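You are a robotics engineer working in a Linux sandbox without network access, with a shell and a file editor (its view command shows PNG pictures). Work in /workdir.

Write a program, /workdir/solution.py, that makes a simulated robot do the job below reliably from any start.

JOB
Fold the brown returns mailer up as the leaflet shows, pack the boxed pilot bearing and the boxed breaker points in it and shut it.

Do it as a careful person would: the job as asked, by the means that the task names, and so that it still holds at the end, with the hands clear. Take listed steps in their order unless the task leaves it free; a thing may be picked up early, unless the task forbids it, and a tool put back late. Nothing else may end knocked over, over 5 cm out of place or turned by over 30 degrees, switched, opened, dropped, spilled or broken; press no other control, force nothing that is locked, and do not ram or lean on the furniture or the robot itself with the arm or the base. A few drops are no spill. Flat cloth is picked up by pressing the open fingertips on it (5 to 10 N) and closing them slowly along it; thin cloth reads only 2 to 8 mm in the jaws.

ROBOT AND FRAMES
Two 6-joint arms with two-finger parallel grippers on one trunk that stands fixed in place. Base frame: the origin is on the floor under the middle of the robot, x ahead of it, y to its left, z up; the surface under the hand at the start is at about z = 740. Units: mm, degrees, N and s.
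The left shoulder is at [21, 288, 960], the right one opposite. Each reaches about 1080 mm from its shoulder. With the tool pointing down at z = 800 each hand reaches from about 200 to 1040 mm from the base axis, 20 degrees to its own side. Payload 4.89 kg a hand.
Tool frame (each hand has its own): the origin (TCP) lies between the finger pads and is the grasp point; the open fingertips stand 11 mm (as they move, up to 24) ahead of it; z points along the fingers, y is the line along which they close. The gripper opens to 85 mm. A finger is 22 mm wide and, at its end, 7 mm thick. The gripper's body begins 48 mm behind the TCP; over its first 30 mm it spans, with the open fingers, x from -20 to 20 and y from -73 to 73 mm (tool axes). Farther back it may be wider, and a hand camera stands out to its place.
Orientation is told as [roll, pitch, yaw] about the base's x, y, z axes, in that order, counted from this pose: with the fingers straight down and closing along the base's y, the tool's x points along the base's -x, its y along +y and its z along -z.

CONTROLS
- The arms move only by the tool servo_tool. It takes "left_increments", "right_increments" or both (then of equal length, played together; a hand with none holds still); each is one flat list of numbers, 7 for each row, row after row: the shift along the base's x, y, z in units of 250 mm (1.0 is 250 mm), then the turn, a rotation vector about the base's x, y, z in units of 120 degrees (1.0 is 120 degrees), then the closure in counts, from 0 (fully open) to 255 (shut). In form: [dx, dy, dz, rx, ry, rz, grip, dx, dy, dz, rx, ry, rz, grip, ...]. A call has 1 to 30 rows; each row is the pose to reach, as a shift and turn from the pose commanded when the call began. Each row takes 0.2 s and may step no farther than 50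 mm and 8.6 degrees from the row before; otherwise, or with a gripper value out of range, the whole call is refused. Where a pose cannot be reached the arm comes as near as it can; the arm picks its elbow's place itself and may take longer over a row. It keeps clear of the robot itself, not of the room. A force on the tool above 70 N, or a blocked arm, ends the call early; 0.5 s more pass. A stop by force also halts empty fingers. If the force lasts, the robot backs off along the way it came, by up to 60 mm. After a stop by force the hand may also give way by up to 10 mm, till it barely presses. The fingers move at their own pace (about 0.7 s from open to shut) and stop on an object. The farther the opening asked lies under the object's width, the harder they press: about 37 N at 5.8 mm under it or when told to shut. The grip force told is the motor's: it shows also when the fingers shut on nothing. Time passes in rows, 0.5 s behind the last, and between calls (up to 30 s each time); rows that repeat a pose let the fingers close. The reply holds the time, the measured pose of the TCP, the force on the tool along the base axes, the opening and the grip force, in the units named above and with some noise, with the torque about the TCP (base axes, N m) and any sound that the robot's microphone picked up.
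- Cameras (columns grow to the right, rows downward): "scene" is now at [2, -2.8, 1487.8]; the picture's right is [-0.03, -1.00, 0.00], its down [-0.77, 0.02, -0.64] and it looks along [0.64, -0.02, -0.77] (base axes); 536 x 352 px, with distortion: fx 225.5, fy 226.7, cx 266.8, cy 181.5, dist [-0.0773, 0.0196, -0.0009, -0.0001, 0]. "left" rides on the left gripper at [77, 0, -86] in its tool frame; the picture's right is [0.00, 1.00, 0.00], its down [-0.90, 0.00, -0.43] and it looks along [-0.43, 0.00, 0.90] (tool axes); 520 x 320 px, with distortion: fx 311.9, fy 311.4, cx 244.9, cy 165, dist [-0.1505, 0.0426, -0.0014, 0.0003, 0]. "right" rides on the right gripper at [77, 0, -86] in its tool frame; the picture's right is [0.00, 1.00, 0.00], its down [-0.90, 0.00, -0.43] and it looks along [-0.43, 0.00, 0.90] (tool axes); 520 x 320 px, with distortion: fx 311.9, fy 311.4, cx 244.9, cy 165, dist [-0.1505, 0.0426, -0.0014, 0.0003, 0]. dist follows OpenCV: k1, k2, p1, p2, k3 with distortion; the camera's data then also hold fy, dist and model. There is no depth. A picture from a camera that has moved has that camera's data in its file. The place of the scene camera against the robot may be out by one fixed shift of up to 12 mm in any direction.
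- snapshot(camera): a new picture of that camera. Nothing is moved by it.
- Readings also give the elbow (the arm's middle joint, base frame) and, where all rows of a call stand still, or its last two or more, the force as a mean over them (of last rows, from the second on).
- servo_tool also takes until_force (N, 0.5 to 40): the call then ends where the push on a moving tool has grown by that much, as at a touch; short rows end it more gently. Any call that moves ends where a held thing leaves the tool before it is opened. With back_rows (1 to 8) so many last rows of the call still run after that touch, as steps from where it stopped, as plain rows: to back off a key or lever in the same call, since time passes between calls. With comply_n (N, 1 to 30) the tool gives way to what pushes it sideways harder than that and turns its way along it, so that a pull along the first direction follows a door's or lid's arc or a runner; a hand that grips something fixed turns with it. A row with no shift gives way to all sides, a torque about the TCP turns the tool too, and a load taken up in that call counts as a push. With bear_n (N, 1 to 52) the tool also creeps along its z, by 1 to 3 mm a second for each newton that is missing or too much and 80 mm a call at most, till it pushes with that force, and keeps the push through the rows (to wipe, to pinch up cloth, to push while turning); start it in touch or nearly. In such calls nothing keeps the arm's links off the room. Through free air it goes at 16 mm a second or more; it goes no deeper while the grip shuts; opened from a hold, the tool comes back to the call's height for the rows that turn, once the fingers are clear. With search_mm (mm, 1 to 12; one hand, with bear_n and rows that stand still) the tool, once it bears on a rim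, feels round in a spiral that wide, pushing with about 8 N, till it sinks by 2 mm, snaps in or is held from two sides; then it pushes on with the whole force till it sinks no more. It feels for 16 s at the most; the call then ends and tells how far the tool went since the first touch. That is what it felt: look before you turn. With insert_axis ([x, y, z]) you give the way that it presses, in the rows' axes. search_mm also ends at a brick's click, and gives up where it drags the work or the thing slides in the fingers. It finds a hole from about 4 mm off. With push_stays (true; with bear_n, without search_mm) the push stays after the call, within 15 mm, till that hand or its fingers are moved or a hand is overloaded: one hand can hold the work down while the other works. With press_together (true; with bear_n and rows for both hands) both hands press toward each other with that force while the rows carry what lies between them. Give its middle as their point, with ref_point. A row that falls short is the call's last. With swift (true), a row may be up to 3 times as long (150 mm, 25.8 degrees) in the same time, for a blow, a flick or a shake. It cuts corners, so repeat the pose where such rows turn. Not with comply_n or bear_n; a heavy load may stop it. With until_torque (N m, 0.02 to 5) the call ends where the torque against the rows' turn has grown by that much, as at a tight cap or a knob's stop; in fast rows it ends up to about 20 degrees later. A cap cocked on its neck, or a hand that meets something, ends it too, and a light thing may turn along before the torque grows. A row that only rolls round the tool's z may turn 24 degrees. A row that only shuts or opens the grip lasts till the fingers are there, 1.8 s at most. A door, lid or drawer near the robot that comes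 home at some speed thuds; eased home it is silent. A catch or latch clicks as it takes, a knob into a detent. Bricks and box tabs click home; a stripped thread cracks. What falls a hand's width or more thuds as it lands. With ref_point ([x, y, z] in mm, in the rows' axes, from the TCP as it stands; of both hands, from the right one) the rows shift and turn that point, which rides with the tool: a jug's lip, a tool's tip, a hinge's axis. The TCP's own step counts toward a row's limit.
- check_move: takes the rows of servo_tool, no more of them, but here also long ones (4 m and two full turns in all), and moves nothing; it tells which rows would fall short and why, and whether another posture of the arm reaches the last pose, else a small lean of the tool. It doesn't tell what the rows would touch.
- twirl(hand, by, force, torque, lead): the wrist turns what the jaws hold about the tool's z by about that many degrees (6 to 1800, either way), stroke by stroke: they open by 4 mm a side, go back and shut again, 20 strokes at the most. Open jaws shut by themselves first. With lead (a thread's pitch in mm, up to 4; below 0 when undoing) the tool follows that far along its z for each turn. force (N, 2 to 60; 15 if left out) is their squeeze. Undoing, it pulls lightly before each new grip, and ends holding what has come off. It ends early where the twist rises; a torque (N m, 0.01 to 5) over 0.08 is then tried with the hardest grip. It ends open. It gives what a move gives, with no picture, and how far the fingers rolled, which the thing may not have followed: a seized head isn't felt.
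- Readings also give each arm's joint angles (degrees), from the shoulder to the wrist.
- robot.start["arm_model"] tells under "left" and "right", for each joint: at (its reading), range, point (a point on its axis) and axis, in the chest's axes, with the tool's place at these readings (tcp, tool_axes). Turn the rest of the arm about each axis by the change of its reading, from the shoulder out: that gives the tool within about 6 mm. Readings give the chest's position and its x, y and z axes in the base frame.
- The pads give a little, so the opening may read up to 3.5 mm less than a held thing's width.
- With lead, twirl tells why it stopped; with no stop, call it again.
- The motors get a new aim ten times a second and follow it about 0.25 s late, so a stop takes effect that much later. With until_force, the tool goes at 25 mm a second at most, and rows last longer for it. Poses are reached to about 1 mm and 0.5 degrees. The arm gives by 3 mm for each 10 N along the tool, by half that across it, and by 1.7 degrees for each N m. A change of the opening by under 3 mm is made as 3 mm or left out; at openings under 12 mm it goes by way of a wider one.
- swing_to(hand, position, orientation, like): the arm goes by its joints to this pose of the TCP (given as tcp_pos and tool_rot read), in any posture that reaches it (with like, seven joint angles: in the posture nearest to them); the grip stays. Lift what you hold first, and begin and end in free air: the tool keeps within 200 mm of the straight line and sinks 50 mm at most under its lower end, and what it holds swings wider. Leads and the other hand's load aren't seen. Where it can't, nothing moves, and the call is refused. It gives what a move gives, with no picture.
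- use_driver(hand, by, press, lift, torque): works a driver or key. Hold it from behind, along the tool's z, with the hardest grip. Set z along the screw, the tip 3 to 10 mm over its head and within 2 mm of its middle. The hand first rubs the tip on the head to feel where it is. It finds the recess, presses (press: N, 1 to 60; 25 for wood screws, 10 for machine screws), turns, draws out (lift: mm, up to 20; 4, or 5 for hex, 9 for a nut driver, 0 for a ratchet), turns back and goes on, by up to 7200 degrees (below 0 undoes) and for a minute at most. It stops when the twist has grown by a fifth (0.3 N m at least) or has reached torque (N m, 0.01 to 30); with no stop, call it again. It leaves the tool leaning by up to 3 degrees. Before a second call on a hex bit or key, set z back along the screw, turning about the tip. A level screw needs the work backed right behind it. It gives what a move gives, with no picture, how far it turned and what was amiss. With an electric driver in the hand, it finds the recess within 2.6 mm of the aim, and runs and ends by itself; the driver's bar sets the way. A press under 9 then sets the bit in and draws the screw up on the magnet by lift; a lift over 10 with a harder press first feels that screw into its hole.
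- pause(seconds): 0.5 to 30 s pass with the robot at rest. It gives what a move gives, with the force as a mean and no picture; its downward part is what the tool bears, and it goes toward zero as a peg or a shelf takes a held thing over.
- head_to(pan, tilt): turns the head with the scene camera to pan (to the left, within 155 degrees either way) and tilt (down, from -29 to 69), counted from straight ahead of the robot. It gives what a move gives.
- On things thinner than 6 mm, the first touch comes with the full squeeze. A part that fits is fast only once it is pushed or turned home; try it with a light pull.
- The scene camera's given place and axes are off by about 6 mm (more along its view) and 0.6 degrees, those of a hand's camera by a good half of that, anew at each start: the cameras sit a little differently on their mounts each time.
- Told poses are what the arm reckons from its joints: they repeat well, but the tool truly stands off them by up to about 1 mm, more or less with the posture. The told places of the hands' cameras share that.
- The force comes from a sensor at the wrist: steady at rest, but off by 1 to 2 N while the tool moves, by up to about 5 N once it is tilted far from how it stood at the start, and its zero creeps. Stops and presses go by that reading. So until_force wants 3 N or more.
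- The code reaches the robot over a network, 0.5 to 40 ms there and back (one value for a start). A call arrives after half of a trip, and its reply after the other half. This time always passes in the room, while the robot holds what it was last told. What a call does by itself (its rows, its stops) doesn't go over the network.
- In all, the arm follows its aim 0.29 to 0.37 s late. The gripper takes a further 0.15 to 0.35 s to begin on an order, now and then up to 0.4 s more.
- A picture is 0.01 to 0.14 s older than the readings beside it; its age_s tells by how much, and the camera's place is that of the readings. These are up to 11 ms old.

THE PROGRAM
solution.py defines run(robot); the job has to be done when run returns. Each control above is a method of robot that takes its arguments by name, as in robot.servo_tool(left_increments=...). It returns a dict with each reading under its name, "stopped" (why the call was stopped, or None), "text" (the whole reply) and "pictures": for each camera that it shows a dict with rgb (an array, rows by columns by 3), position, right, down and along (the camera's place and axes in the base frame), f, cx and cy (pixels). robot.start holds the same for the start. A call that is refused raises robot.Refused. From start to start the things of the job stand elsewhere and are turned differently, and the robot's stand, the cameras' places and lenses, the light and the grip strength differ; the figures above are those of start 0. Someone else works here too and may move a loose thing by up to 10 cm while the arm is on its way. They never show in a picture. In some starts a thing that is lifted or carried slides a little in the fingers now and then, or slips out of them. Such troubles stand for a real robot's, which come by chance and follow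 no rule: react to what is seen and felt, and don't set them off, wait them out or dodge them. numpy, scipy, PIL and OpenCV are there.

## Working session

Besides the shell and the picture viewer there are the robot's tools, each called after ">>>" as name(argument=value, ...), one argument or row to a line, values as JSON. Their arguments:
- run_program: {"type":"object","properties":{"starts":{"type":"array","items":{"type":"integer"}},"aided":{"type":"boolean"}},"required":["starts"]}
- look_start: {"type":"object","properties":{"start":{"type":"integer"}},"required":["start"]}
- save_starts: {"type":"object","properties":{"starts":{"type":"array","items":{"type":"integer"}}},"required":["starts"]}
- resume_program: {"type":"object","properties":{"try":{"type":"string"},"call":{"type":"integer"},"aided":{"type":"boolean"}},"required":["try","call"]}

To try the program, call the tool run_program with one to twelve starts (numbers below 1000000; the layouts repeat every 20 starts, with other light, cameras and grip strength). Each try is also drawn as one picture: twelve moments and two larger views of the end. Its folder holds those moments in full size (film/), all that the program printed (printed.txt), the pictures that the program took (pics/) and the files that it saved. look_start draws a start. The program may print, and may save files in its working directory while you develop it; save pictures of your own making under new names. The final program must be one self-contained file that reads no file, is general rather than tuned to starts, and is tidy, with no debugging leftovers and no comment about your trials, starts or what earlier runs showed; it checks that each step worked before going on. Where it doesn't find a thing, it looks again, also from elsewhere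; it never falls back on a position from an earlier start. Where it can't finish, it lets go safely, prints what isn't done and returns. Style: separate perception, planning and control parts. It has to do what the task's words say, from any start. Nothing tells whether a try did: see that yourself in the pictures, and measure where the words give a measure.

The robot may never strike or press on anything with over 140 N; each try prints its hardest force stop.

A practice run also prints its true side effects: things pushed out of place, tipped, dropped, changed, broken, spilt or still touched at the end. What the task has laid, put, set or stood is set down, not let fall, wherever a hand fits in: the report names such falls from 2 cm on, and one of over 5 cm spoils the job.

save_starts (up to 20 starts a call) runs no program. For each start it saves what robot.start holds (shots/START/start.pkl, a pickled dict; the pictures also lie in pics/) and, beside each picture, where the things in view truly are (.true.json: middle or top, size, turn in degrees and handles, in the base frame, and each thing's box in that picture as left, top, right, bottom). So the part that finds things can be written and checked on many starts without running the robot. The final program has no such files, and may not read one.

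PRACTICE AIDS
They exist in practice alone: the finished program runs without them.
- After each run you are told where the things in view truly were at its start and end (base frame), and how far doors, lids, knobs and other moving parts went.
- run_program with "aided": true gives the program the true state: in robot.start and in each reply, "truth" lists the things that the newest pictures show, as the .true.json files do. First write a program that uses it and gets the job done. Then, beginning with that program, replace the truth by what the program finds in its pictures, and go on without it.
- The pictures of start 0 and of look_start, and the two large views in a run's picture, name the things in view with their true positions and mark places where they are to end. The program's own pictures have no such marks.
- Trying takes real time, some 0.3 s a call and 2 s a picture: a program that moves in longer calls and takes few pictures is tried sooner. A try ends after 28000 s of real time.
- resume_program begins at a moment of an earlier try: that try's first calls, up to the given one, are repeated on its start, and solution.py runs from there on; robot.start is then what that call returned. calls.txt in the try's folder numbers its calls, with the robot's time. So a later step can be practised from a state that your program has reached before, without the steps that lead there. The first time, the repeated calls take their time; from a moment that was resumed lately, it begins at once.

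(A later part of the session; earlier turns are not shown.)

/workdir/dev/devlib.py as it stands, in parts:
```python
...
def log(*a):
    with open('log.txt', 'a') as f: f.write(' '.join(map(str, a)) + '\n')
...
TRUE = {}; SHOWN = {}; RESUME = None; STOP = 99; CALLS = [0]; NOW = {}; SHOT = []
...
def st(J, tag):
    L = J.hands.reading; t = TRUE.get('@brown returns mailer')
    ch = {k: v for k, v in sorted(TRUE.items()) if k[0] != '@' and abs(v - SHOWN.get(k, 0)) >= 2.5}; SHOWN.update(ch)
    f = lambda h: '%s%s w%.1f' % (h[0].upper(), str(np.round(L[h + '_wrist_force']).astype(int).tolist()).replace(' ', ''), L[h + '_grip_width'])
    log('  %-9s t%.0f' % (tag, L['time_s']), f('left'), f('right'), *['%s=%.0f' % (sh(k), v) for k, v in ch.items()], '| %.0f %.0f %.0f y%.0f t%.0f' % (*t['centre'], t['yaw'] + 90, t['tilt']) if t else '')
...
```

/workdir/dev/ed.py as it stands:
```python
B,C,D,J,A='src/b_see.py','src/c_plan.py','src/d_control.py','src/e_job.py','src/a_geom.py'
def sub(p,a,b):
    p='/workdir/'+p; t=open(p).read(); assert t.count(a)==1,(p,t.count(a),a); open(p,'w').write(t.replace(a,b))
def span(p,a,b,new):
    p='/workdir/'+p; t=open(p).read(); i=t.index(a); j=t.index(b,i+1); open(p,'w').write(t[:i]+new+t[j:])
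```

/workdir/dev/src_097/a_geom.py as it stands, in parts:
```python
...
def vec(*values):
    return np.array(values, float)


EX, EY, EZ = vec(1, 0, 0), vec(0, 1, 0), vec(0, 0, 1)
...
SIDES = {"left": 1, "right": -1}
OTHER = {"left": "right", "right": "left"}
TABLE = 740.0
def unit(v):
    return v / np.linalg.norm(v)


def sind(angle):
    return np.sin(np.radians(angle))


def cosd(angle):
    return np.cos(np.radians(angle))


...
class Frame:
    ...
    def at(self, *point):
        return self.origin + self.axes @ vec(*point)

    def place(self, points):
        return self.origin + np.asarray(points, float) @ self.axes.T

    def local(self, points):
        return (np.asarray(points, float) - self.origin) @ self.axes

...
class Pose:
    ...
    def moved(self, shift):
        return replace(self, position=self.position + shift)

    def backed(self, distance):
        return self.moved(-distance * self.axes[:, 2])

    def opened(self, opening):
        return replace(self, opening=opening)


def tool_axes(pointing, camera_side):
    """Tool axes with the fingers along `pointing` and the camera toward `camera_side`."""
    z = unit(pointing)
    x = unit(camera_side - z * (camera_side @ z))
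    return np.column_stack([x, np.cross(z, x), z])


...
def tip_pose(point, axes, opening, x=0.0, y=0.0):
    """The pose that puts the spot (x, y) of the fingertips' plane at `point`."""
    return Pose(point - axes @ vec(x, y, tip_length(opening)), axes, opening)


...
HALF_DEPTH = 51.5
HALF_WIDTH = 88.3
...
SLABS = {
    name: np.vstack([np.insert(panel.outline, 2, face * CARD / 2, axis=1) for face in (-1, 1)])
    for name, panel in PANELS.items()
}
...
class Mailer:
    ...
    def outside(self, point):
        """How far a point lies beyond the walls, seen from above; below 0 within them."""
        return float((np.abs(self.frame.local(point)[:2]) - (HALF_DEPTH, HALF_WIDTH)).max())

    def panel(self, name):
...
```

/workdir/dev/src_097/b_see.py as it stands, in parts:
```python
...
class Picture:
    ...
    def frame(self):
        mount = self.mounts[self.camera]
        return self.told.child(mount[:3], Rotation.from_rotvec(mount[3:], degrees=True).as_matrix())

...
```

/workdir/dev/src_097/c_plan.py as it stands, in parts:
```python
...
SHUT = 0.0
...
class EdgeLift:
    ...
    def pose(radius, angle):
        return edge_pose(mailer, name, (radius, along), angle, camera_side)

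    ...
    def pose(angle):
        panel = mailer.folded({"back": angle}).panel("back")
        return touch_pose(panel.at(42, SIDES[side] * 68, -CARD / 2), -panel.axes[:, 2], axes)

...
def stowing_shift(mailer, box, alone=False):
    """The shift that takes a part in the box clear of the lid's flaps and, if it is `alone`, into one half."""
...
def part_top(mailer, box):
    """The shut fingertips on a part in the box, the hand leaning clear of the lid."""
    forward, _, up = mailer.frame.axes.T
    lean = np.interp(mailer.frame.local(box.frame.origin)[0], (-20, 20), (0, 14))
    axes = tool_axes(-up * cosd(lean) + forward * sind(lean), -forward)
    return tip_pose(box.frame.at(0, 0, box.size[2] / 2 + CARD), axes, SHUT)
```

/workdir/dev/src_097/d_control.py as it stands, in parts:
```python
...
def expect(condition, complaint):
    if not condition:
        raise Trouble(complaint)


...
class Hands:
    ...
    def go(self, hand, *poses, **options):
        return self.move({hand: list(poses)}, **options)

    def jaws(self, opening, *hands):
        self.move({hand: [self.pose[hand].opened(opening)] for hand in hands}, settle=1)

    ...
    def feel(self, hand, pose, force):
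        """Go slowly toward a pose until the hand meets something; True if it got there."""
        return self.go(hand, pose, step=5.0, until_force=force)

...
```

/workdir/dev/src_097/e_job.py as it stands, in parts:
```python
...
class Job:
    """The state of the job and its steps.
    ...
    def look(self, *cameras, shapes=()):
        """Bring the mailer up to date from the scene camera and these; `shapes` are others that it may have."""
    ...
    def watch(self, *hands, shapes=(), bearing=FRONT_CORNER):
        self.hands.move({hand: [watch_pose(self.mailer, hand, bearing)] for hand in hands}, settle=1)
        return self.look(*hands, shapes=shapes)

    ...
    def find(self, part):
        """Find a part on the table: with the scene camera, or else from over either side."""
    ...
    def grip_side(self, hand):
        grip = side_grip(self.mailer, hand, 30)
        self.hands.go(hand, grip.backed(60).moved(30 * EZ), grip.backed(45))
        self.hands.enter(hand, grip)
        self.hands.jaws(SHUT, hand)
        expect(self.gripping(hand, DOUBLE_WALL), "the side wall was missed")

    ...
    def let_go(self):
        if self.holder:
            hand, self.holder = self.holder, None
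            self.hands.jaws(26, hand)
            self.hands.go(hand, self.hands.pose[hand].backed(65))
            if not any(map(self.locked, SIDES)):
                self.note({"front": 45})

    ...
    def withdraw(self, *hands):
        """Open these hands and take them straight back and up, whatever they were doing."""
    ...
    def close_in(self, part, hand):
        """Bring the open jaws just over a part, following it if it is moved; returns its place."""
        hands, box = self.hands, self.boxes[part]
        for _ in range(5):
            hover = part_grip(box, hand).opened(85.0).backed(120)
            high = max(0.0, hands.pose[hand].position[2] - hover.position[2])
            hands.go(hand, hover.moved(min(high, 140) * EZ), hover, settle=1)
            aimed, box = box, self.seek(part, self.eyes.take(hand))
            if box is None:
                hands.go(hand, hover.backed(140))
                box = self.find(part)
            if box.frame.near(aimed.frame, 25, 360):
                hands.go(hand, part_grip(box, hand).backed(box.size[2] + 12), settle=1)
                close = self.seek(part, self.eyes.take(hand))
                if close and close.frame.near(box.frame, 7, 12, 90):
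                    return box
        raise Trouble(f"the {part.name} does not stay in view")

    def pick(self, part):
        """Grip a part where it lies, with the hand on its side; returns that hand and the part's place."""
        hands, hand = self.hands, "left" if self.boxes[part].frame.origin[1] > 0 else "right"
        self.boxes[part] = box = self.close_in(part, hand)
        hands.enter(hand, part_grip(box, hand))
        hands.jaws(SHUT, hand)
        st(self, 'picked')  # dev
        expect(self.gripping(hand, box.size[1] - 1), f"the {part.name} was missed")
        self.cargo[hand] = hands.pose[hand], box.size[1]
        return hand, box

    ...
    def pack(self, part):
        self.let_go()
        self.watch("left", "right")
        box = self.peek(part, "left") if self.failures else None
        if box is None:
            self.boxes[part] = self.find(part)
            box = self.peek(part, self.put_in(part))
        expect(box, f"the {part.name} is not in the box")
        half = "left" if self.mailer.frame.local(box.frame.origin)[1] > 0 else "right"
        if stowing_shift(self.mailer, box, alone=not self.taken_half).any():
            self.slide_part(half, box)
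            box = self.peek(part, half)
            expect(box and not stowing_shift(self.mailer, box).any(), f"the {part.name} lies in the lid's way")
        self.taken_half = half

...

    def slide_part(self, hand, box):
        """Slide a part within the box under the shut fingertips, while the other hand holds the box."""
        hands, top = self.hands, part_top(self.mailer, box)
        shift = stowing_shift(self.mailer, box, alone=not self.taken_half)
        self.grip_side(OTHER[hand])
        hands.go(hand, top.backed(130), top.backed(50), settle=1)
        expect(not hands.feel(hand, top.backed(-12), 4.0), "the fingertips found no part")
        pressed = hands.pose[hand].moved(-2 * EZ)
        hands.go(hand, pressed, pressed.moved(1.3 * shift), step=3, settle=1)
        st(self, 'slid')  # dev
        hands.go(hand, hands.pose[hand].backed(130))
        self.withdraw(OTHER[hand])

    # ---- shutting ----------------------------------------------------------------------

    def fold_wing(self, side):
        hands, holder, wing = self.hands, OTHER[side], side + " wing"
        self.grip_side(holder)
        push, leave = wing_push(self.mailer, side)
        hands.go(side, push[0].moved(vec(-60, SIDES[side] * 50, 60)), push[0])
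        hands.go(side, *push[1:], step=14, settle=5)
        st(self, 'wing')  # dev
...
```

View /workdir/runs/098_start280/film.png

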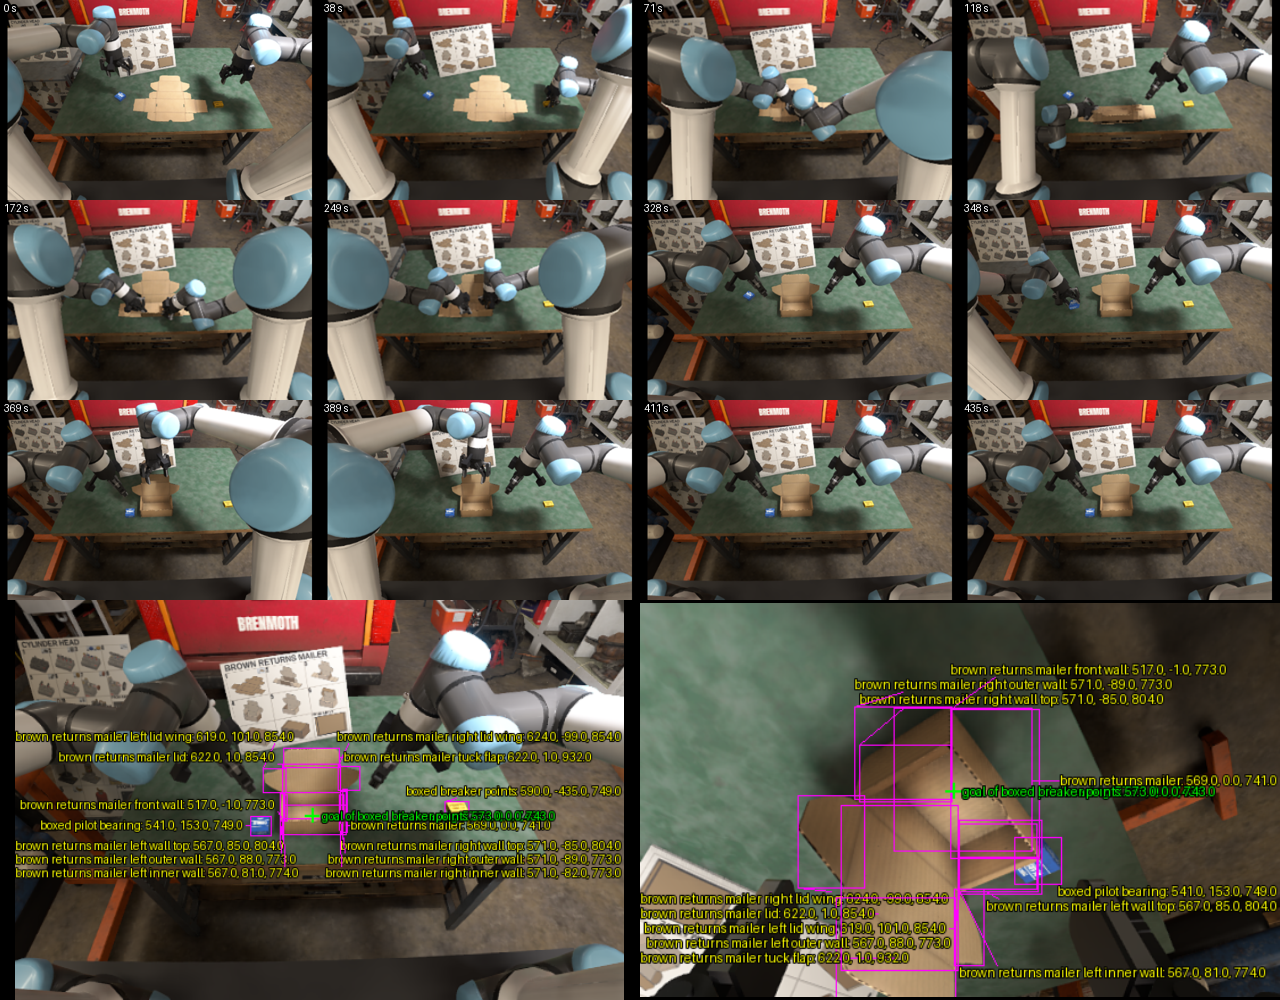

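```bash
cd /workdir && sed -n 1,135p src/c_plan.py; echo ...; grep -n "def side_axes" -A10 src/c_plan.py; sed -n '/^def part_grip/,/^def wing/p' src/c_plan.py | head -60; sed -n '/def straighten/,/def lift_edge/p' src/e_job.py; cat dev/x_drop.py
```

```text
from a_geom import *  # dev
# ======================================================================================
# Planning: tool paths from the mailer's geometry
# ======================================================================================

SHUT = 0.0
PAD_HALF = 11.0
PAD_THICK = 7.0
LIFT_OPENING = 60.0
ITEM_TIP_HEIGHT = 5.5
CAMERA_PLACE = vec(77, 0, -86)
CAMERA_TILT = 25.5
FRONT_CORNER, REAR_CORNER = 125.0, 62.0


def view_pose(target, out, tilt, distance):
    """The open hand with its camera `distance` from the target, `tilt` off the vertical toward `out`."""
    axes = tool_axes(-EZ * cosd(tilt - CAMERA_TILT) - out * sind(tilt - CAMERA_TILT), out)
    return Pose(target + distance * (EZ * cosd(tilt) + out * sind(tilt)) - axes @ CAMERA_PLACE, axes, 85.0)


def survey_poses(mailer, hand):
    """Two views of the flat mailer, a quarter turn apart, from which a camera's mount can be told."""
    middle, out = mailer.frame.at(70, 0, 0), SIDES[hand] * EY
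    return view_pose(middle + 140 * out, -EX, 25, 340), view_pose(middle * [1, 0.5, 1] + 40 * out, out, 33, 470)


def peek_pose(mailer, hand):
    """Looking into the open box from above."""
    return view_pose(mailer.frame.at(0, 0, 20), mailer.frame.axes @ vec(-cosd(30), SIDES[hand] * sind(30), 0), 12, 350)


def watch_pose(mailer, hand, bearing=FRONT_CORNER):
    """Clear of the mailer in any state, and looking at it from a corner on the hand's own side."""
    out = mailer.frame.axes @ vec(cosd(bearing), SIDES[hand] * sind(bearing), 0)
    return view_pose(mailer.frame.at(10, SIDES[hand] * 15, 40), out, 42, 400)


# --------------------------------------------------------------------------------------
# Room on the table
# --------------------------------------------------------------------------------------


def stations(table):
    """How far ahead the mailer is to lie while flat, while its back wall is raised, and from then on."""
    flat = min(table.back - 285, max(560, table.front + 135))
    return flat, min(flat, max(540, table.front + 45)), max(570, table.front + 70)


def drag_path(mailer, x):
    """Places that take the flat mailer to the middle and turn it straight where it is farthest from the leaflet."""
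    (x0, y0, _), yaw = mailer.frame.origin, mailer.frame.yaw
    shares = np.linspace(0, 1, 13)[1:]
    legs = [(ramp(s, 0, 0.6), ramp(s, 0.3, 1)) if x < x0 else (ramp(s, 0.3, 1), ramp(s, 0, 0.6)) for s in shares]
    return [mailer.placed(x0 + (x - x0) * shift, y0 * (1 - shift), yaw * (1 - swing)) for shift, swing in legs]


def work_area(mailer, table):
    """For each grid cell, its distance from all that the mailer and the low hands will sweep over."""
    flat, near, work = stations(table)
    places = [mailer, *drag_path(mailer, flat), mailer.placed(near, 0, 0)]
    shapes = [m.panel(name).place(slab) for m in places for name, slab in SLABS.items()]
    for x, size in ((work, (90, 740, 1)), (work + 50, (400, 480, 1))):
        shapes.append(Box(Frame.flat(x, 0, TABLE, 0), size).corners)
    free = np.ones(GRID.shape[:2], np.uint8)
    for corners in shapes:
        cv2.fillConvexPoly(free, cv2.convexHull(grid_cell(corners)[:, ::-1].astype(np.int32)), 0)
    return ndimage.distance_transform_edt(free) * CELL


def parking_spot(box, area, table, others):
    """The nearest free spot on the part's own side that lies well outside the work area."""
    good = (area > 60) & (table.room > 70) & (GRID[..., 0] < 800) & (GRID[..., 1] * box.frame.origin[1] > 0)
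    for other in others:
        good &= np.linalg.norm(GRID - other.frame.origin, axis=-1) > 110
    spots = GRID[good]
    return spots[np.linalg.norm(spots - box.frame.origin, axis=1).argmin()] if len(spots) else None


# --------------------------------------------------------------------------------------
# Poses on the mailer
# --------------------------------------------------------------------------------------


def drag_pose(mailer, hand, height):
    """The shut fingertips flat over the hand's own side flap."""
    s = SIDES[hand]
    return tip_pose(mailer.frame.at(0, s * 122, CARD + height), tool_axes(-EZ, s * mailer.frame.axes[:, 1]), SHUT)


def drag_stroke(mailer, x):
    """The first stretch of the drag path, and the longer one for the fingertips, which creep on the card."""

    def place(m):
        return vec(*m.frame.origin[:2], m.frame.yaw)

    stretch = [m for m in drag_path(mailer, x) if m.frame.near(mailer.frame, 110, 32)]
    return stretch[-1], [mailer.placed(*place(mailer) + 1.2 * (place(m) - place(mailer))) for m in stretch]


def grip_pose(panel, point, slant, opening, camera_side):
    """Jaws astride a panel with the fingertips at `point` of it (once they are shut).

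    The fingers come from the panel's free edge, slanted toward its +y by `slant`;
    the camera lies on the side of the panel's y that `camera_side` (+1 or -1) gives.
    """
    outward = panel.axes @ vec(cosd(slant), sind(slant), 0)
    across = panel.axes @ vec(-sind(slant), cosd(slant), 0)
    axes = tool_axes(-outward, camera_side * across)
    return tip_pose(panel.at(*point, 0), axes, SHUT).opened(opening)


def edge_pose(mailer, name, point, angle, camera_side):
    """The far pad of the open jaws against the edge of a flap that is raised by `angle`."""
    outward, along, up = mailer.folded({name: 0.0}).panel(name).axes.T
    lean = 4.0 + 0.5 * angle
    axes = tool_axes(-up * cosd(lean) - outward * sind(lean), camera_side * along)
    far = np.sign(axes[:, 1] @ outward) * LIFT_OPENING / 2
    return tip_pose(mailer.folded({name: angle}).panel(name).at(*point, -CARD / 2), axes, LIFT_OPENING, y=far)


@dataclass(frozen=True)
class EdgeLift:
    """Raising a flat flap by the friction of one pad, which bites on its edge at `spot`."""

    outward: np.ndarray
    spot: np.ndarray
    beside: Pose
    bite: Pose
    lift: list
    release: list

    def corrected(self, poses, deeper, swing):
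        """These poses for a bite that is so much deeper, and swung about the upright through the spot."""
        rotation, spot = turn(EZ, swing), self.spot - deeper * self.outward
...
180:def side_axes(mailer, side, lean, swing=0.0):
181-    """The hand leaning out to one side and swung toward the lid, its camera toward the front."""
182-    forward, left, up = mailer.frame.axes.T
183-    away = SIDES[side] * left * cosd(swing) + forward * sind(swing)
184-    return tool_axes(-up * cosd(lean) - away * sind(lean), -forward)
185-
186-
187-def touch_pose(point, normal, axes):
188-    """The shut fingertips, in line with `point`, just touching a face that looks along `normal`."""
189-    reach = PAD_HALF * abs(axes[:, 0] @ normal) + PAD_THICK * abs(axes[:, 1] @ normal)
190-    return tip_pose(point + reach * normal, axes, SHUT)
def part_grip(box, hand):
    """Open jaws astride a part's width, the camera as nearly toward the robot as its shape allows."""
    length, width, _ = box.size
    best = 180 - SIDES[hand] * 15
    heading = best + wrap(box.frame.yaw - best, 90 if length == width else 180)
    axes = tool_axes(-EZ, vec(cosd(heading), sind(heading), 0))
    return tip_pose(vec(*box.frame.origin[:2], TABLE + ITEM_TIP_HEIGHT), axes, width).opened(min(width + 30, 85.0))


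def part_rest(mailer, side, width):
    """A held part on its lower edge in the half of the box across from `side`, to which the hand leans."""
    s = SIDES[side]
    offset, tilt = np.interp(width, (36, 52), (42, 32)), np.interp(width, (36, 52), (20, 16))
    edge = mailer.frame.at(0, -s * (offset - width / 2), CARD)
    return tip_pose(edge, side_axes(mailer, side, tilt), width, y=s * width / 2).backed(ITEM_TIP_HEIGHT).opened(SHUT)


def stowing_shift(mailer, box, alone=False):
    """The shift that takes a part in the box clear of the lid's flaps and, if it is `alone`, into one half."""
    x, y, _ = mailer.frame.local(box.corners).T
    side = np.sign(y.mean())
    far = (side * y).max()
    along = -28 - x.min() if x.min() < -39 else 0.0
    across = 62 - far if far > 71 or (alone and far < 46) else 0.0
    return mailer.frame.axes @ vec(along, side * across, 0)


def part_top(mailer, box):
    """The shut fingertips on a part in the box, the hand leaning clear of the lid."""
    forward, _, up = mailer.frame.axes.T
    lean = np.interp(mailer.frame.local(box.frame.origin)[0], (-20, 20), (0, 14))
    axes = tool_axes(-up * cosd(lean) + forward * sind(lean), -forward)
    return tip_pose(box.frame.at(0, 0, box.size[2] / 2 + CARD), axes, SHUT)
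    def straighten(self):
        """Slide the flat mailer under two fingertips to where it is folded."""
        hands, x = self.hands, stations(self.table)[0]
        for _ in range(9):
            aimed = self.mailer
            hands.move({hand: [drag_pose(aimed, hand, 80)] for hand in SIDES}, settle=1)
            self.look("left", "right")
            if self.mailer.frame.near(aimed.placed(x, 0, 0).frame, 15, 5):
                return
            if self.mailer.frame.near(aimed.frame, 30, 15):
                hands.move({hand: [drag_pose(self.mailer, hand, 8)] for hand in SIDES})
                hands.move({hand: [drag_pose(self.mailer, hand, -4)] for hand in SIDES}, step=6, settle=1)
                st(self, 'pressed')  # dev
                pressed = self.mailer
                self.look("left", "right")
                if self.mailer.frame.near(pressed.frame, 15, 8):
                    self.mailer, stroke = drag_stroke(pressed, x)
                    paths = {hand: [drag_pose(mailer, hand, -4) for mailer in stroke] for hand in SIDES}
                    hands.move(paths, step=14, settle=1, until_force=40.0)
                    st(self, 'dragged')  # dev
                hands.move({hand: [hands.pose[hand].backed(30)] for hand in SIDES})
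        raise Trouble("the mailer does not come straight")

    # ---- folding -----------------------------------------------------------------------

    def lift_edge(self, hand, lift, push):
DROPS = [(-18, -52, 0), (-14, 44, 0)]
_enter = Hands.enter
def _drop(self, hand, pose):
    J = JOB[0]
    if hand in J.cargo and DROPS and J.mailer.outside(pose.position) < 0:
        x, y, _ = DROPS.pop(0)
        p = Pose(J.mailer.frame.at(x, y, 100), side_axes(J.mailer, hand, 0), 0.0)
        self.go(hand, p, settle=1); self.jaws(60, hand); self.jaws(0, hand)
        self.go(hand, pose.backed(45)); log('DROPPED')
    _enter(self, hand, pose)
Hands.enter = _drop
JOB = []
_init = Job.__init__
def _i(self, r): _init(self, r); JOB.append(self)
Job.__init__ = _i
_ck = checkpoint
def checkpoint(J, i, n):
    r = _ck(J, i, n); vars(J).setdefault('taken_half', None); return r
```

```bash
cd /workdir && python3 - <<'E'
import sys; sys.path.insert(0,'dev')
from ed import *
sub(C,'''def part_rest(mailer, side, width):''','''def cramped(mailer, box):
    """Whether a part lies so near the raised walls or the lid that the open hand cannot come down over it."""
    corners = np.vstack([mailer.panel(name).place(slab) for name, slab in SLABS.items()])
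    raised = corners[corners[:, 2] > TABLE + 45]
    return (np.linalg.norm((raised - box.frame.origin)[:, :2], axis=1) < 105).any()


def part_drag(mailer, box, hand):
    """The shut fingertips on a part, leaning away from the box, and the shift that takes it to the hand's side."""
    s, (x, y, _) = SIDES[hand], mailer.frame.local(box.frame.origin)
    out = mailer.frame.axes @ unit(vec(min(x + HALF_DEPTH, 0), s * max(s * y - HALF_WIDTH, 1), 0))
    top = tip_pose(box.frame.at(0, 0, box.size[2] / 2), tool_axes(-EZ * cosd(25) - out * sind(25), out), SHUT, x=8)
    return top, (s * 240 - y) * mailer.frame.axes[:, 1]


def part_rest(mailer, side, width):''')
sub(J,'''        for _ in range(5):
            hover = part_grip''','''        for _ in range(6):
            if cramped(self.mailer, box):
                self.draw_out(hand, box)
                box = self.find(part)
                continue
            hover = part_grip''')
sub(J,'''    def pick(self, part):''','''    def draw_out(self, hand, box):
        """Slide a part on the table away from the folded box."""
        expect(self.mailer.outside(box.frame.origin) > 0, "the part does not lie on the table")
        self.slide(hand, *part_drag(self.mailer, box, hand))
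        self.withdraw(hand)
        self.look(hand)

    def slide(self, hand, top, shift):
        """Press the shut fingertips on a part at `top`, and take it along by `shift`."""
        hands = self.hands
        hands.go(hand, top.backed(130), top.backed(50), settle=1)
        expect(not hands.feel(hand, top.backed(-12), 4.0), "the fingertips found no part")
        expect(hands.pose[hand].position[2] < top.position[2] + 15, "something was in the way")
        pressed = hands.pose[hand].moved(-2 * EZ)
        hands.go(hand, pressed, pressed.moved(shift), step=3, settle=1)
        st(self, 'slid')  # dev
        hands.go(hand, hands.pose[hand].backed(130))

    def pick(self, part):''')
span(J,'    def slide_part(self, hand, box):','    # ---- shutting','''    def stow(self, hand, box):
        """Slide a part within the box, while the other hand holds the box."""
        top, shift = part_top(self.mailer, box), stowing_shift(self.mailer, box, alone=not self.taken_half)
        self.grip_side(OTHER[hand])
        self.slide(hand, top, 1.3 * shift)
        self.withdraw(OTHER[hand])

''')
sub(J,'self.slide_part(half, box)','self.stow(half, box)')
E
grep -n "^class Job" -B8 src/e_job.py | head -3; sed -n '/def grip_side/,/def take_front/p' src/e_job.py
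cat > dev/x_near.py <<'E'
# put each part down near the folded box, then let the program fetch it from there
PLACES = {'blue': [(-28, 153, 90, 8), (0, 120, 90, 8), (40, 130, 135, 60), (-84, 30, 180, 8), (-75, 112, 135, 8), (-10, 125, 180, 70)],
          'yellow': [(-10, -112, 180, 70), (0, -122, -90, 8), (-76, -20, -90, 70), (-20, -135, -135, 60), (75, -180, -90, 8)]}
def _pack(J, part):
    J.let_go(); J.watch('left', 'right'); H = J.hands
    J.boxes[part] = J.find(part)
    for x, y, heading, z in PLACES[part.colour] + [(None,) * 4]:
        for k in range(3):
            try:
                hand, box = J.pick(part); break
            except Trouble as t:
                log('TROUBLE', t); J.withdraw('left', 'right'); J.look('left', 'right'); J.boxes[part] = J.find(part)
        else: return
        if x is None: J.withdraw(hand); break
        log('--- place', part.colour, x, y, heading, z)
        out = J.mailer.frame.axes @ vec(cosd(heading), sind(heading), 0); lean = 12 if z < 20 else 0
        p = tip_pose(J.mailer.frame.at(x, y, z + 4), tool_axes(-EZ * cosd(lean) - out * sind(lean), out), box.size[1]).opened(0.0)
        away = unit(J.mailer.frame.axes @ vec(min(x, 0), y, 0))
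        H.go(hand, H.pose[hand].backed(90), p.moved(70 * away + (100 - z) * EZ), p.moved(40 * away + 10 * EZ), p, step=20, settle=1)
        H.jaws(box.size[1] + 10, hand); J.cargo.pop(hand); H.go(hand, H.pose[hand].moved(30 * away + 40 * EZ), step=10)
        J.withdraw(hand); J.look('left', 'right'); J.boxes[part] = J.find(part)
        t = TRUE['@' + part.name]; log('  lies at', J.mailer.frame.local(vec(*t['centre'])).round(), t['yaw'], t['tilt'], 'cramped', cramped(J.mailer, J.boxes[part]))
Job.pack = _pack
E
python3 dev/build.py dev stop=10 resume=096_start263:8 dev/x_near.py
```

```text
4-# ======================================================================================
5-
6-ATTEMPTS = 5
    def grip_side(self, hand):
        grip = side_grip(self.mailer, hand, 30)
        self.hands.go(hand, grip.backed(60).moved(30 * EZ), grip.backed(45))
        self.hands.enter(hand, grip)
        self.hands.jaws(SHUT, hand)
        expect(self.gripping(hand, DOUBLE_WALL), "the side wall was missed")

    def take_front(self, hand, angle):
/workdir/runs/096_start263 call 175
```

```bash
cd /workdir; ls; ls dev; wc -l src/*; cat dev/x_near.py; ls runs | tail -8
```

```text
dev
pics
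runs
shots
solution.py
src
start0
bites.py
brief.sh
build.py
c1.py
c2.py
c3.py
c4.py
c5.py
calib.py
cands.py
col.py
devlib.py
dry.py
e1.py
e2.py
e3.py
e4.py
e5.py
e6.py
e7.py
e8.py
ed.py
ends.py
final_060.py
final_079.py
final_083.py
final_087.py
final_095.py
final_097.py
gen_drag.py
lib0.py
lib1.py
model.py
moves.py
p0.py
parts.py
parts2.py
refine.py
relook.py
show.py
src_060
src_070
src_071
src_079
src_083
src_087
src_095
src_097
src_ctx4
stress.py
t1.py
t2.py
t3.py
tints.py
tints2.py
unaided.py
unused.py
vis.py
x1.py
x2.py
x3.py
x_blind.py
x_catch.py
x_drag.py
x_drop.py
x_f.py
x_fault.py
x_lift.py
x_lift2.py
x_near.py
  295 src/a_geom.py
  398 src/b_see.py
  410 src/c_plan.py
  152 src/d_control.py
  691 src/e_job.py
 1946 total
# put each part down near the folded box, then let the program fetch it from there
PLACES = {'blue': [(-28, 153, 90, 8), (0, 120, 90, 8), (40, 130, 135, 60), (-84, 30, 180, 8), (-75, 112, 135, 8), (-10, 125, 180, 70)],
          'yellow': [(-10, -112, 180, 70), (0, -122, -90, 8), (-76, -20, -90, 70), (-20, -135, -135, 60), (75, -180, -90, 8)]}
def _pack(J, part):
    J.let_go(); J.watch('left', 'right'); H = J.hands
    J.boxes[part] = J.find(part)
    for x, y, heading, z in PLACES[part.colour] + [(None,) * 4]:
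        for k in range(3):
            try:
                hand, box = J.pick(part); break
            except Trouble as t:
                log('TROUBLE', t); J.withdraw('left', 'right'); J.look('left', 'right'); J.boxes[part] = J.find(part)
        else: return
        if x is None: J.withdraw(hand); break
        log('--- place', part.colour, x, y, heading, z)
        out = J.mailer.frame.axes @ vec(cosd(heading), sind(heading), 0); lean = 12 if z < 20 else 0
        p = tip_pose(J.mailer.frame.at(x, y, z + 4), tool_axes(-EZ * cosd(lean) - out * sind(lean), out), box.size[1]).opened(0.0)
        away = unit(J.mailer.frame.axes @ vec(min(x, 0), y, 0))
        H.go(hand, H.pose[hand].backed(90), p.moved(70 * away + (100 - z) * EZ), p.moved(40 * away + 10 * EZ), p, step=20, settle=1)
        H.jaws(box.size[1] + 10, hand); J.cargo.pop(hand); H.go(hand, H.pose[hand].moved(30 * away + 40 * EZ), step=10)
        J.withdraw(hand); J.look('left', 'right'); J.boxes[part] = J.find(part)
        t = TRUE['@' + part.name]; log('  lies at', J.mailer.frame.local(vec(*t['centre'])).round(), t['yaw'], t['tilt'], 'cramped', cramped(J.mailer, J.boxes[part]))
Job.pack = _pack
098_start280
098_start281
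098_start282
098_start283
098_start284
098_start285
098_start286
098_start287
```

```bash
cd /workdir; diff -r dev/src_097 src
```

```text
diff -r dev/src_097/c_plan.py src/c_plan.py
371a372,386
> def cramped(mailer, box):
>     """Whether a part lies so near the raised walls or the lid that the open hand cannot come down over it."""
>     corners = np.vstack([mailer.panel(name).place(slab) for name, slab in SLABS.items()])
>     raised = corners[corners[:, 2] > TABLE + 45]
>     return (np.linalg.norm((raised - box.frame.origin)[:, :2], axis=1) < 105).any()
> 
> 
> def part_drag(mailer, box, hand):
>     """The shut fingertips on a part, leaning away from the box, and the shift that takes it to the hand's side."""
>     s, (x, y, _) = SIDES[hand], mailer.frame.local(box.frame.origin)
>     out = mailer.frame.axes @ unit(vec(min(x + HALF_DEPTH, 0), s * max(s * y - HALF_WIDTH, 1), 0))
>     top = tip_pose(box.frame.at(0, 0, box.size[2] / 2), tool_axes(-EZ * cosd(25) - out * sind(25), out), SHUT, x=8)
>     return top, (s * 240 - y) * mailer.frame.axes[:, 1]
> 
> 
diff -r dev/src_097/e_job.py src/e_job.py
483c483,487
<         for _ in range(5):
---
>         for _ in range(6):
>             if cramped(self.mailer, box):
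>                 self.draw_out(hand, box)
>                 box = self.find(part)
>                 continue
497a502,519
>     def draw_out(self, hand, box):
>         """Slide a part on the table away from the folded box."""
>         expect(self.mailer.outside(box.frame.origin) > 0, "the part does not lie on the table")
>         self.slide(hand, *part_drag(self.mailer, box, hand))
>         self.withdraw(hand)
>         self.look(hand)
> 
>     def slide(self, hand, top, shift):
>         """Press the shut fingertips on a part at `top`, and take it along by `shift`."""
>         hands = self.hands
>         hands.go(hand, top.backed(130), top.backed(50), settle=1)
>         expect(not hands.feel(hand, top.backed(-12), 4.0), "the fingertips found no part")
>         expect(hands.pose[hand].position[2] < top.position[2] + 15, "something was in the way")
>         pressed = hands.pose[hand].moved(-2 * EZ)
>         hands.go(hand, pressed, pressed.moved(shift), step=3, settle=1)
>         st(self, 'slid')  # dev
>         hands.go(hand, hands.pose[hand].backed(130))
> 
540c562
<             self.slide_part(half, box)
---
>             self.stow(half, box)
572,575c594,596
<     def slide_part(self, hand, box):
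<         """Slide a part within the box under the shut fingertips, while the other hand holds the box."""
<         hands, top = self.hands, part_top(self.mailer, box)
<         shift = stowing_shift(self.mailer, box, alone=not self.taken_half)
---
>     def stow(self, hand, box):
>         """Slide a part within the box, while the other hand holds the box."""
>         top, shift = part_top(self.mailer, box), stowing_shift(self.mailer, box, alone=not self.taken_half)
577,582c598
<         hands.go(hand, top.backed(130), top.backed(50), settle=1)
<         expect(not hands.feel(hand, top.backed(-12), 4.0), "the fingertips found no part")
<         pressed = hands.pose[hand].moved(-2 * EZ)
<         hands.go(hand, pressed, pressed.moved(1.3 * shift), step=3, settle=1)
<         st(self, 'slid')  # dev
<         hands.go(hand, hands.pose[hand].backed(130))
---
>         self.slide(hand, top, 1.3 * shift)
```

>>> resume_program(
  try="096_start263",
  call=175,
  aided=true,
)

```text
start 263: the program ran to its end; ended at 881 s after 340 calls; force stops 0; side effects: none; picture: runs/099_start263/film.png
truly, at the start (base frame, mm): brown returns mailer middle [626.0, 154.0, 741.0], turned -73.0 degrees; boxed pilot bearing middle [664.0, 433.0, 749.0], turned -121.0 degrees; brown returns mailer inside top [630.0, 155.0, 743.0], turned -73.0 degrees; boxed breaker points middle [645.0, -235.0, 749.0], turned 106.0 degrees; brown returns mailer left inner wall middle [571.0, 334.0, 741.0], turned to -0.0 degrees (shut 90.0, open 0.0); brown returns mailer left wall top middle [581.0, 302.0, 741.0], turned to -0.0 degrees (shut 90.0, open 0.0); brown returns mailer right inner wall middle [681.0, -27.0, 741.0], turned to -0.0 degrees (shut 90.0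, open 0.0); brown returns mailer left outer wall middle [591.0, 269.0, 741.0], turned to -0.0 degrees (shut 90.0, open 0.0); brown returns mailer right front ear middle [579.0, 27.0, 741.0], turned to -0.0 degrees (shut 90.0, open 0.0); brown returns mailer right wall top middle [671.0, 6.0, 741.0], turned to -0.0 degrees (shut 90.0, open 0.0); brown returns mailer left front ear middle [517.0, 233.0, 741.0], turned to -0.0 degrees (shut 90.0, open 0.0); brown returns mailer right outer wall middle [661.0, 39.0, 741.0], turned to -0.0 degrees (shut 90.0, open 0.0); brown returns mailer left back ear middle [673.0, 281.0, 741.0], turned to 0.0 degrees (shut 90.0, open 0.0); brown returns mailer right back ear middle [735.0, 75.0, 741.0], turned to 0.0 degrees (shut 90.0, open 0.0); brown returns mailer front wall middle [547.0, 130.0, 741.0], turned to 0.0 degrees (shut 90.0, open 0.0); brown returns mailer left lid wing middle [754.0, 298.0, 741.0], turned to 0.0 degrees (shut 90.0, open 0.0)
truly, at the end (base frame, mm): brown returns mailer middle [571.0, -4.0, 741.0], turned -92.0 degrees; boxed pilot bearing middle [574.0, 233.0, 749.0], turned 84.0 degrees; brown returns mailer inside top [575.0, -4.0, 743.0], turned -92.0 degrees; boxed breaker points middle [632.0, -248.0, 749.0], turned 87.0 degrees; brown returns mailer right lid wing middle [619.0, -106.0, 854.0], turned to 0.1 degrees (shut 90.0, open 0.0); brown returns mailer tuck flap middle [624.0, -6.0, 932.0], turned to -0.0 degrees (shut 90.0, open 0.0); brown returns mailer right wall top middle [568.0, -89.0, 804.0], turned to 94.1 degrees (shut 90.0, open 0.0); brown returns mailer lid middle [623.0, -6.0, 854.0], turned to -0.2 degrees (shut 90.0, open 0.0); brown returns mailer right outer wall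 middle [567.0, -92.0, 773.0], turned to 89.6 degrees (shut 90.0, open 0.0); brown returns mailer right inner wall middle [568.0, -85.0, 773.0], turned to 85.2 degrees (shut 90.0, open 0.0); brown returns mailer right back ear middle [597.0, -90.0, 772.0], turned to 89.4 degrees (shut 90.0, open 0.0); brown returns mailer front wall middle [519.0, -2.0, 773.0], turned to 89.8 degrees (shut 90.0, open 0.0); brown returns mailer back wall middle [623.0, -6.0, 773.0], turned to 89.8 degrees (shut 90.0, open 0.0); brown returns mailer left wall top middle [574.0, 82.0, 804.0], turned to 94.4 degrees (shut 90.0, open 0.0); brown returns mailer left lid wing middle [627.0, 94.0, 854.0], turned to -0.3 degrees (shut 90.0, open 0.0); brown returns mailer left inner wall middle [574.0, 78.0, 773.0], turned to 84.9 degrees (shut 90.0, open 0.0)
truly, parts that move: brown returns mailer left inner wall turns from 90 (shut) to 0 (open) degrees: -0 at the start, -0 to 109.7 on the way, 84.9 at the end; brown returns mailer left wall top turns from 90 (shut) to 0 (open) degrees: -0 at the start, -0 to 98.8 on the way, 94.4 at the end; brown returns mailer right inner wall turns from 90 (shut) to 0 (open) degrees: -0 at the start, -0.2 to 110.6 on the way, 85.2 at the end; brown returns mailer left outer wall turns from 90 (shut) to 0 (open) degrees: -0 at the start, -0 to 90.4 on the way, 89.6 at the end; brown returns mailer right front ear turns from 90 (shut) to 0 (open) degrees: -0 at the start, -0 to 171.6 on the way, 89.4 at the end; brown returns mailer right wall top turns from 90 (shut) to 0 (open) degrees: -0 at the start, -0 to 98.2 on the way, 94.1 at the end; brown returns mailer left front ear turns from 90 (shut) to 0 (open) degrees: -0 at the start, -0 to 168.4 on the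 way, 89.4 at the end; brown returns mailer right outer wall turns from 90 (shut) to 0 (open) degrees: -0 at the start, -0 to 90.4 on the way, 89.6 at the end
The mailer is folded, packed and shut.
```

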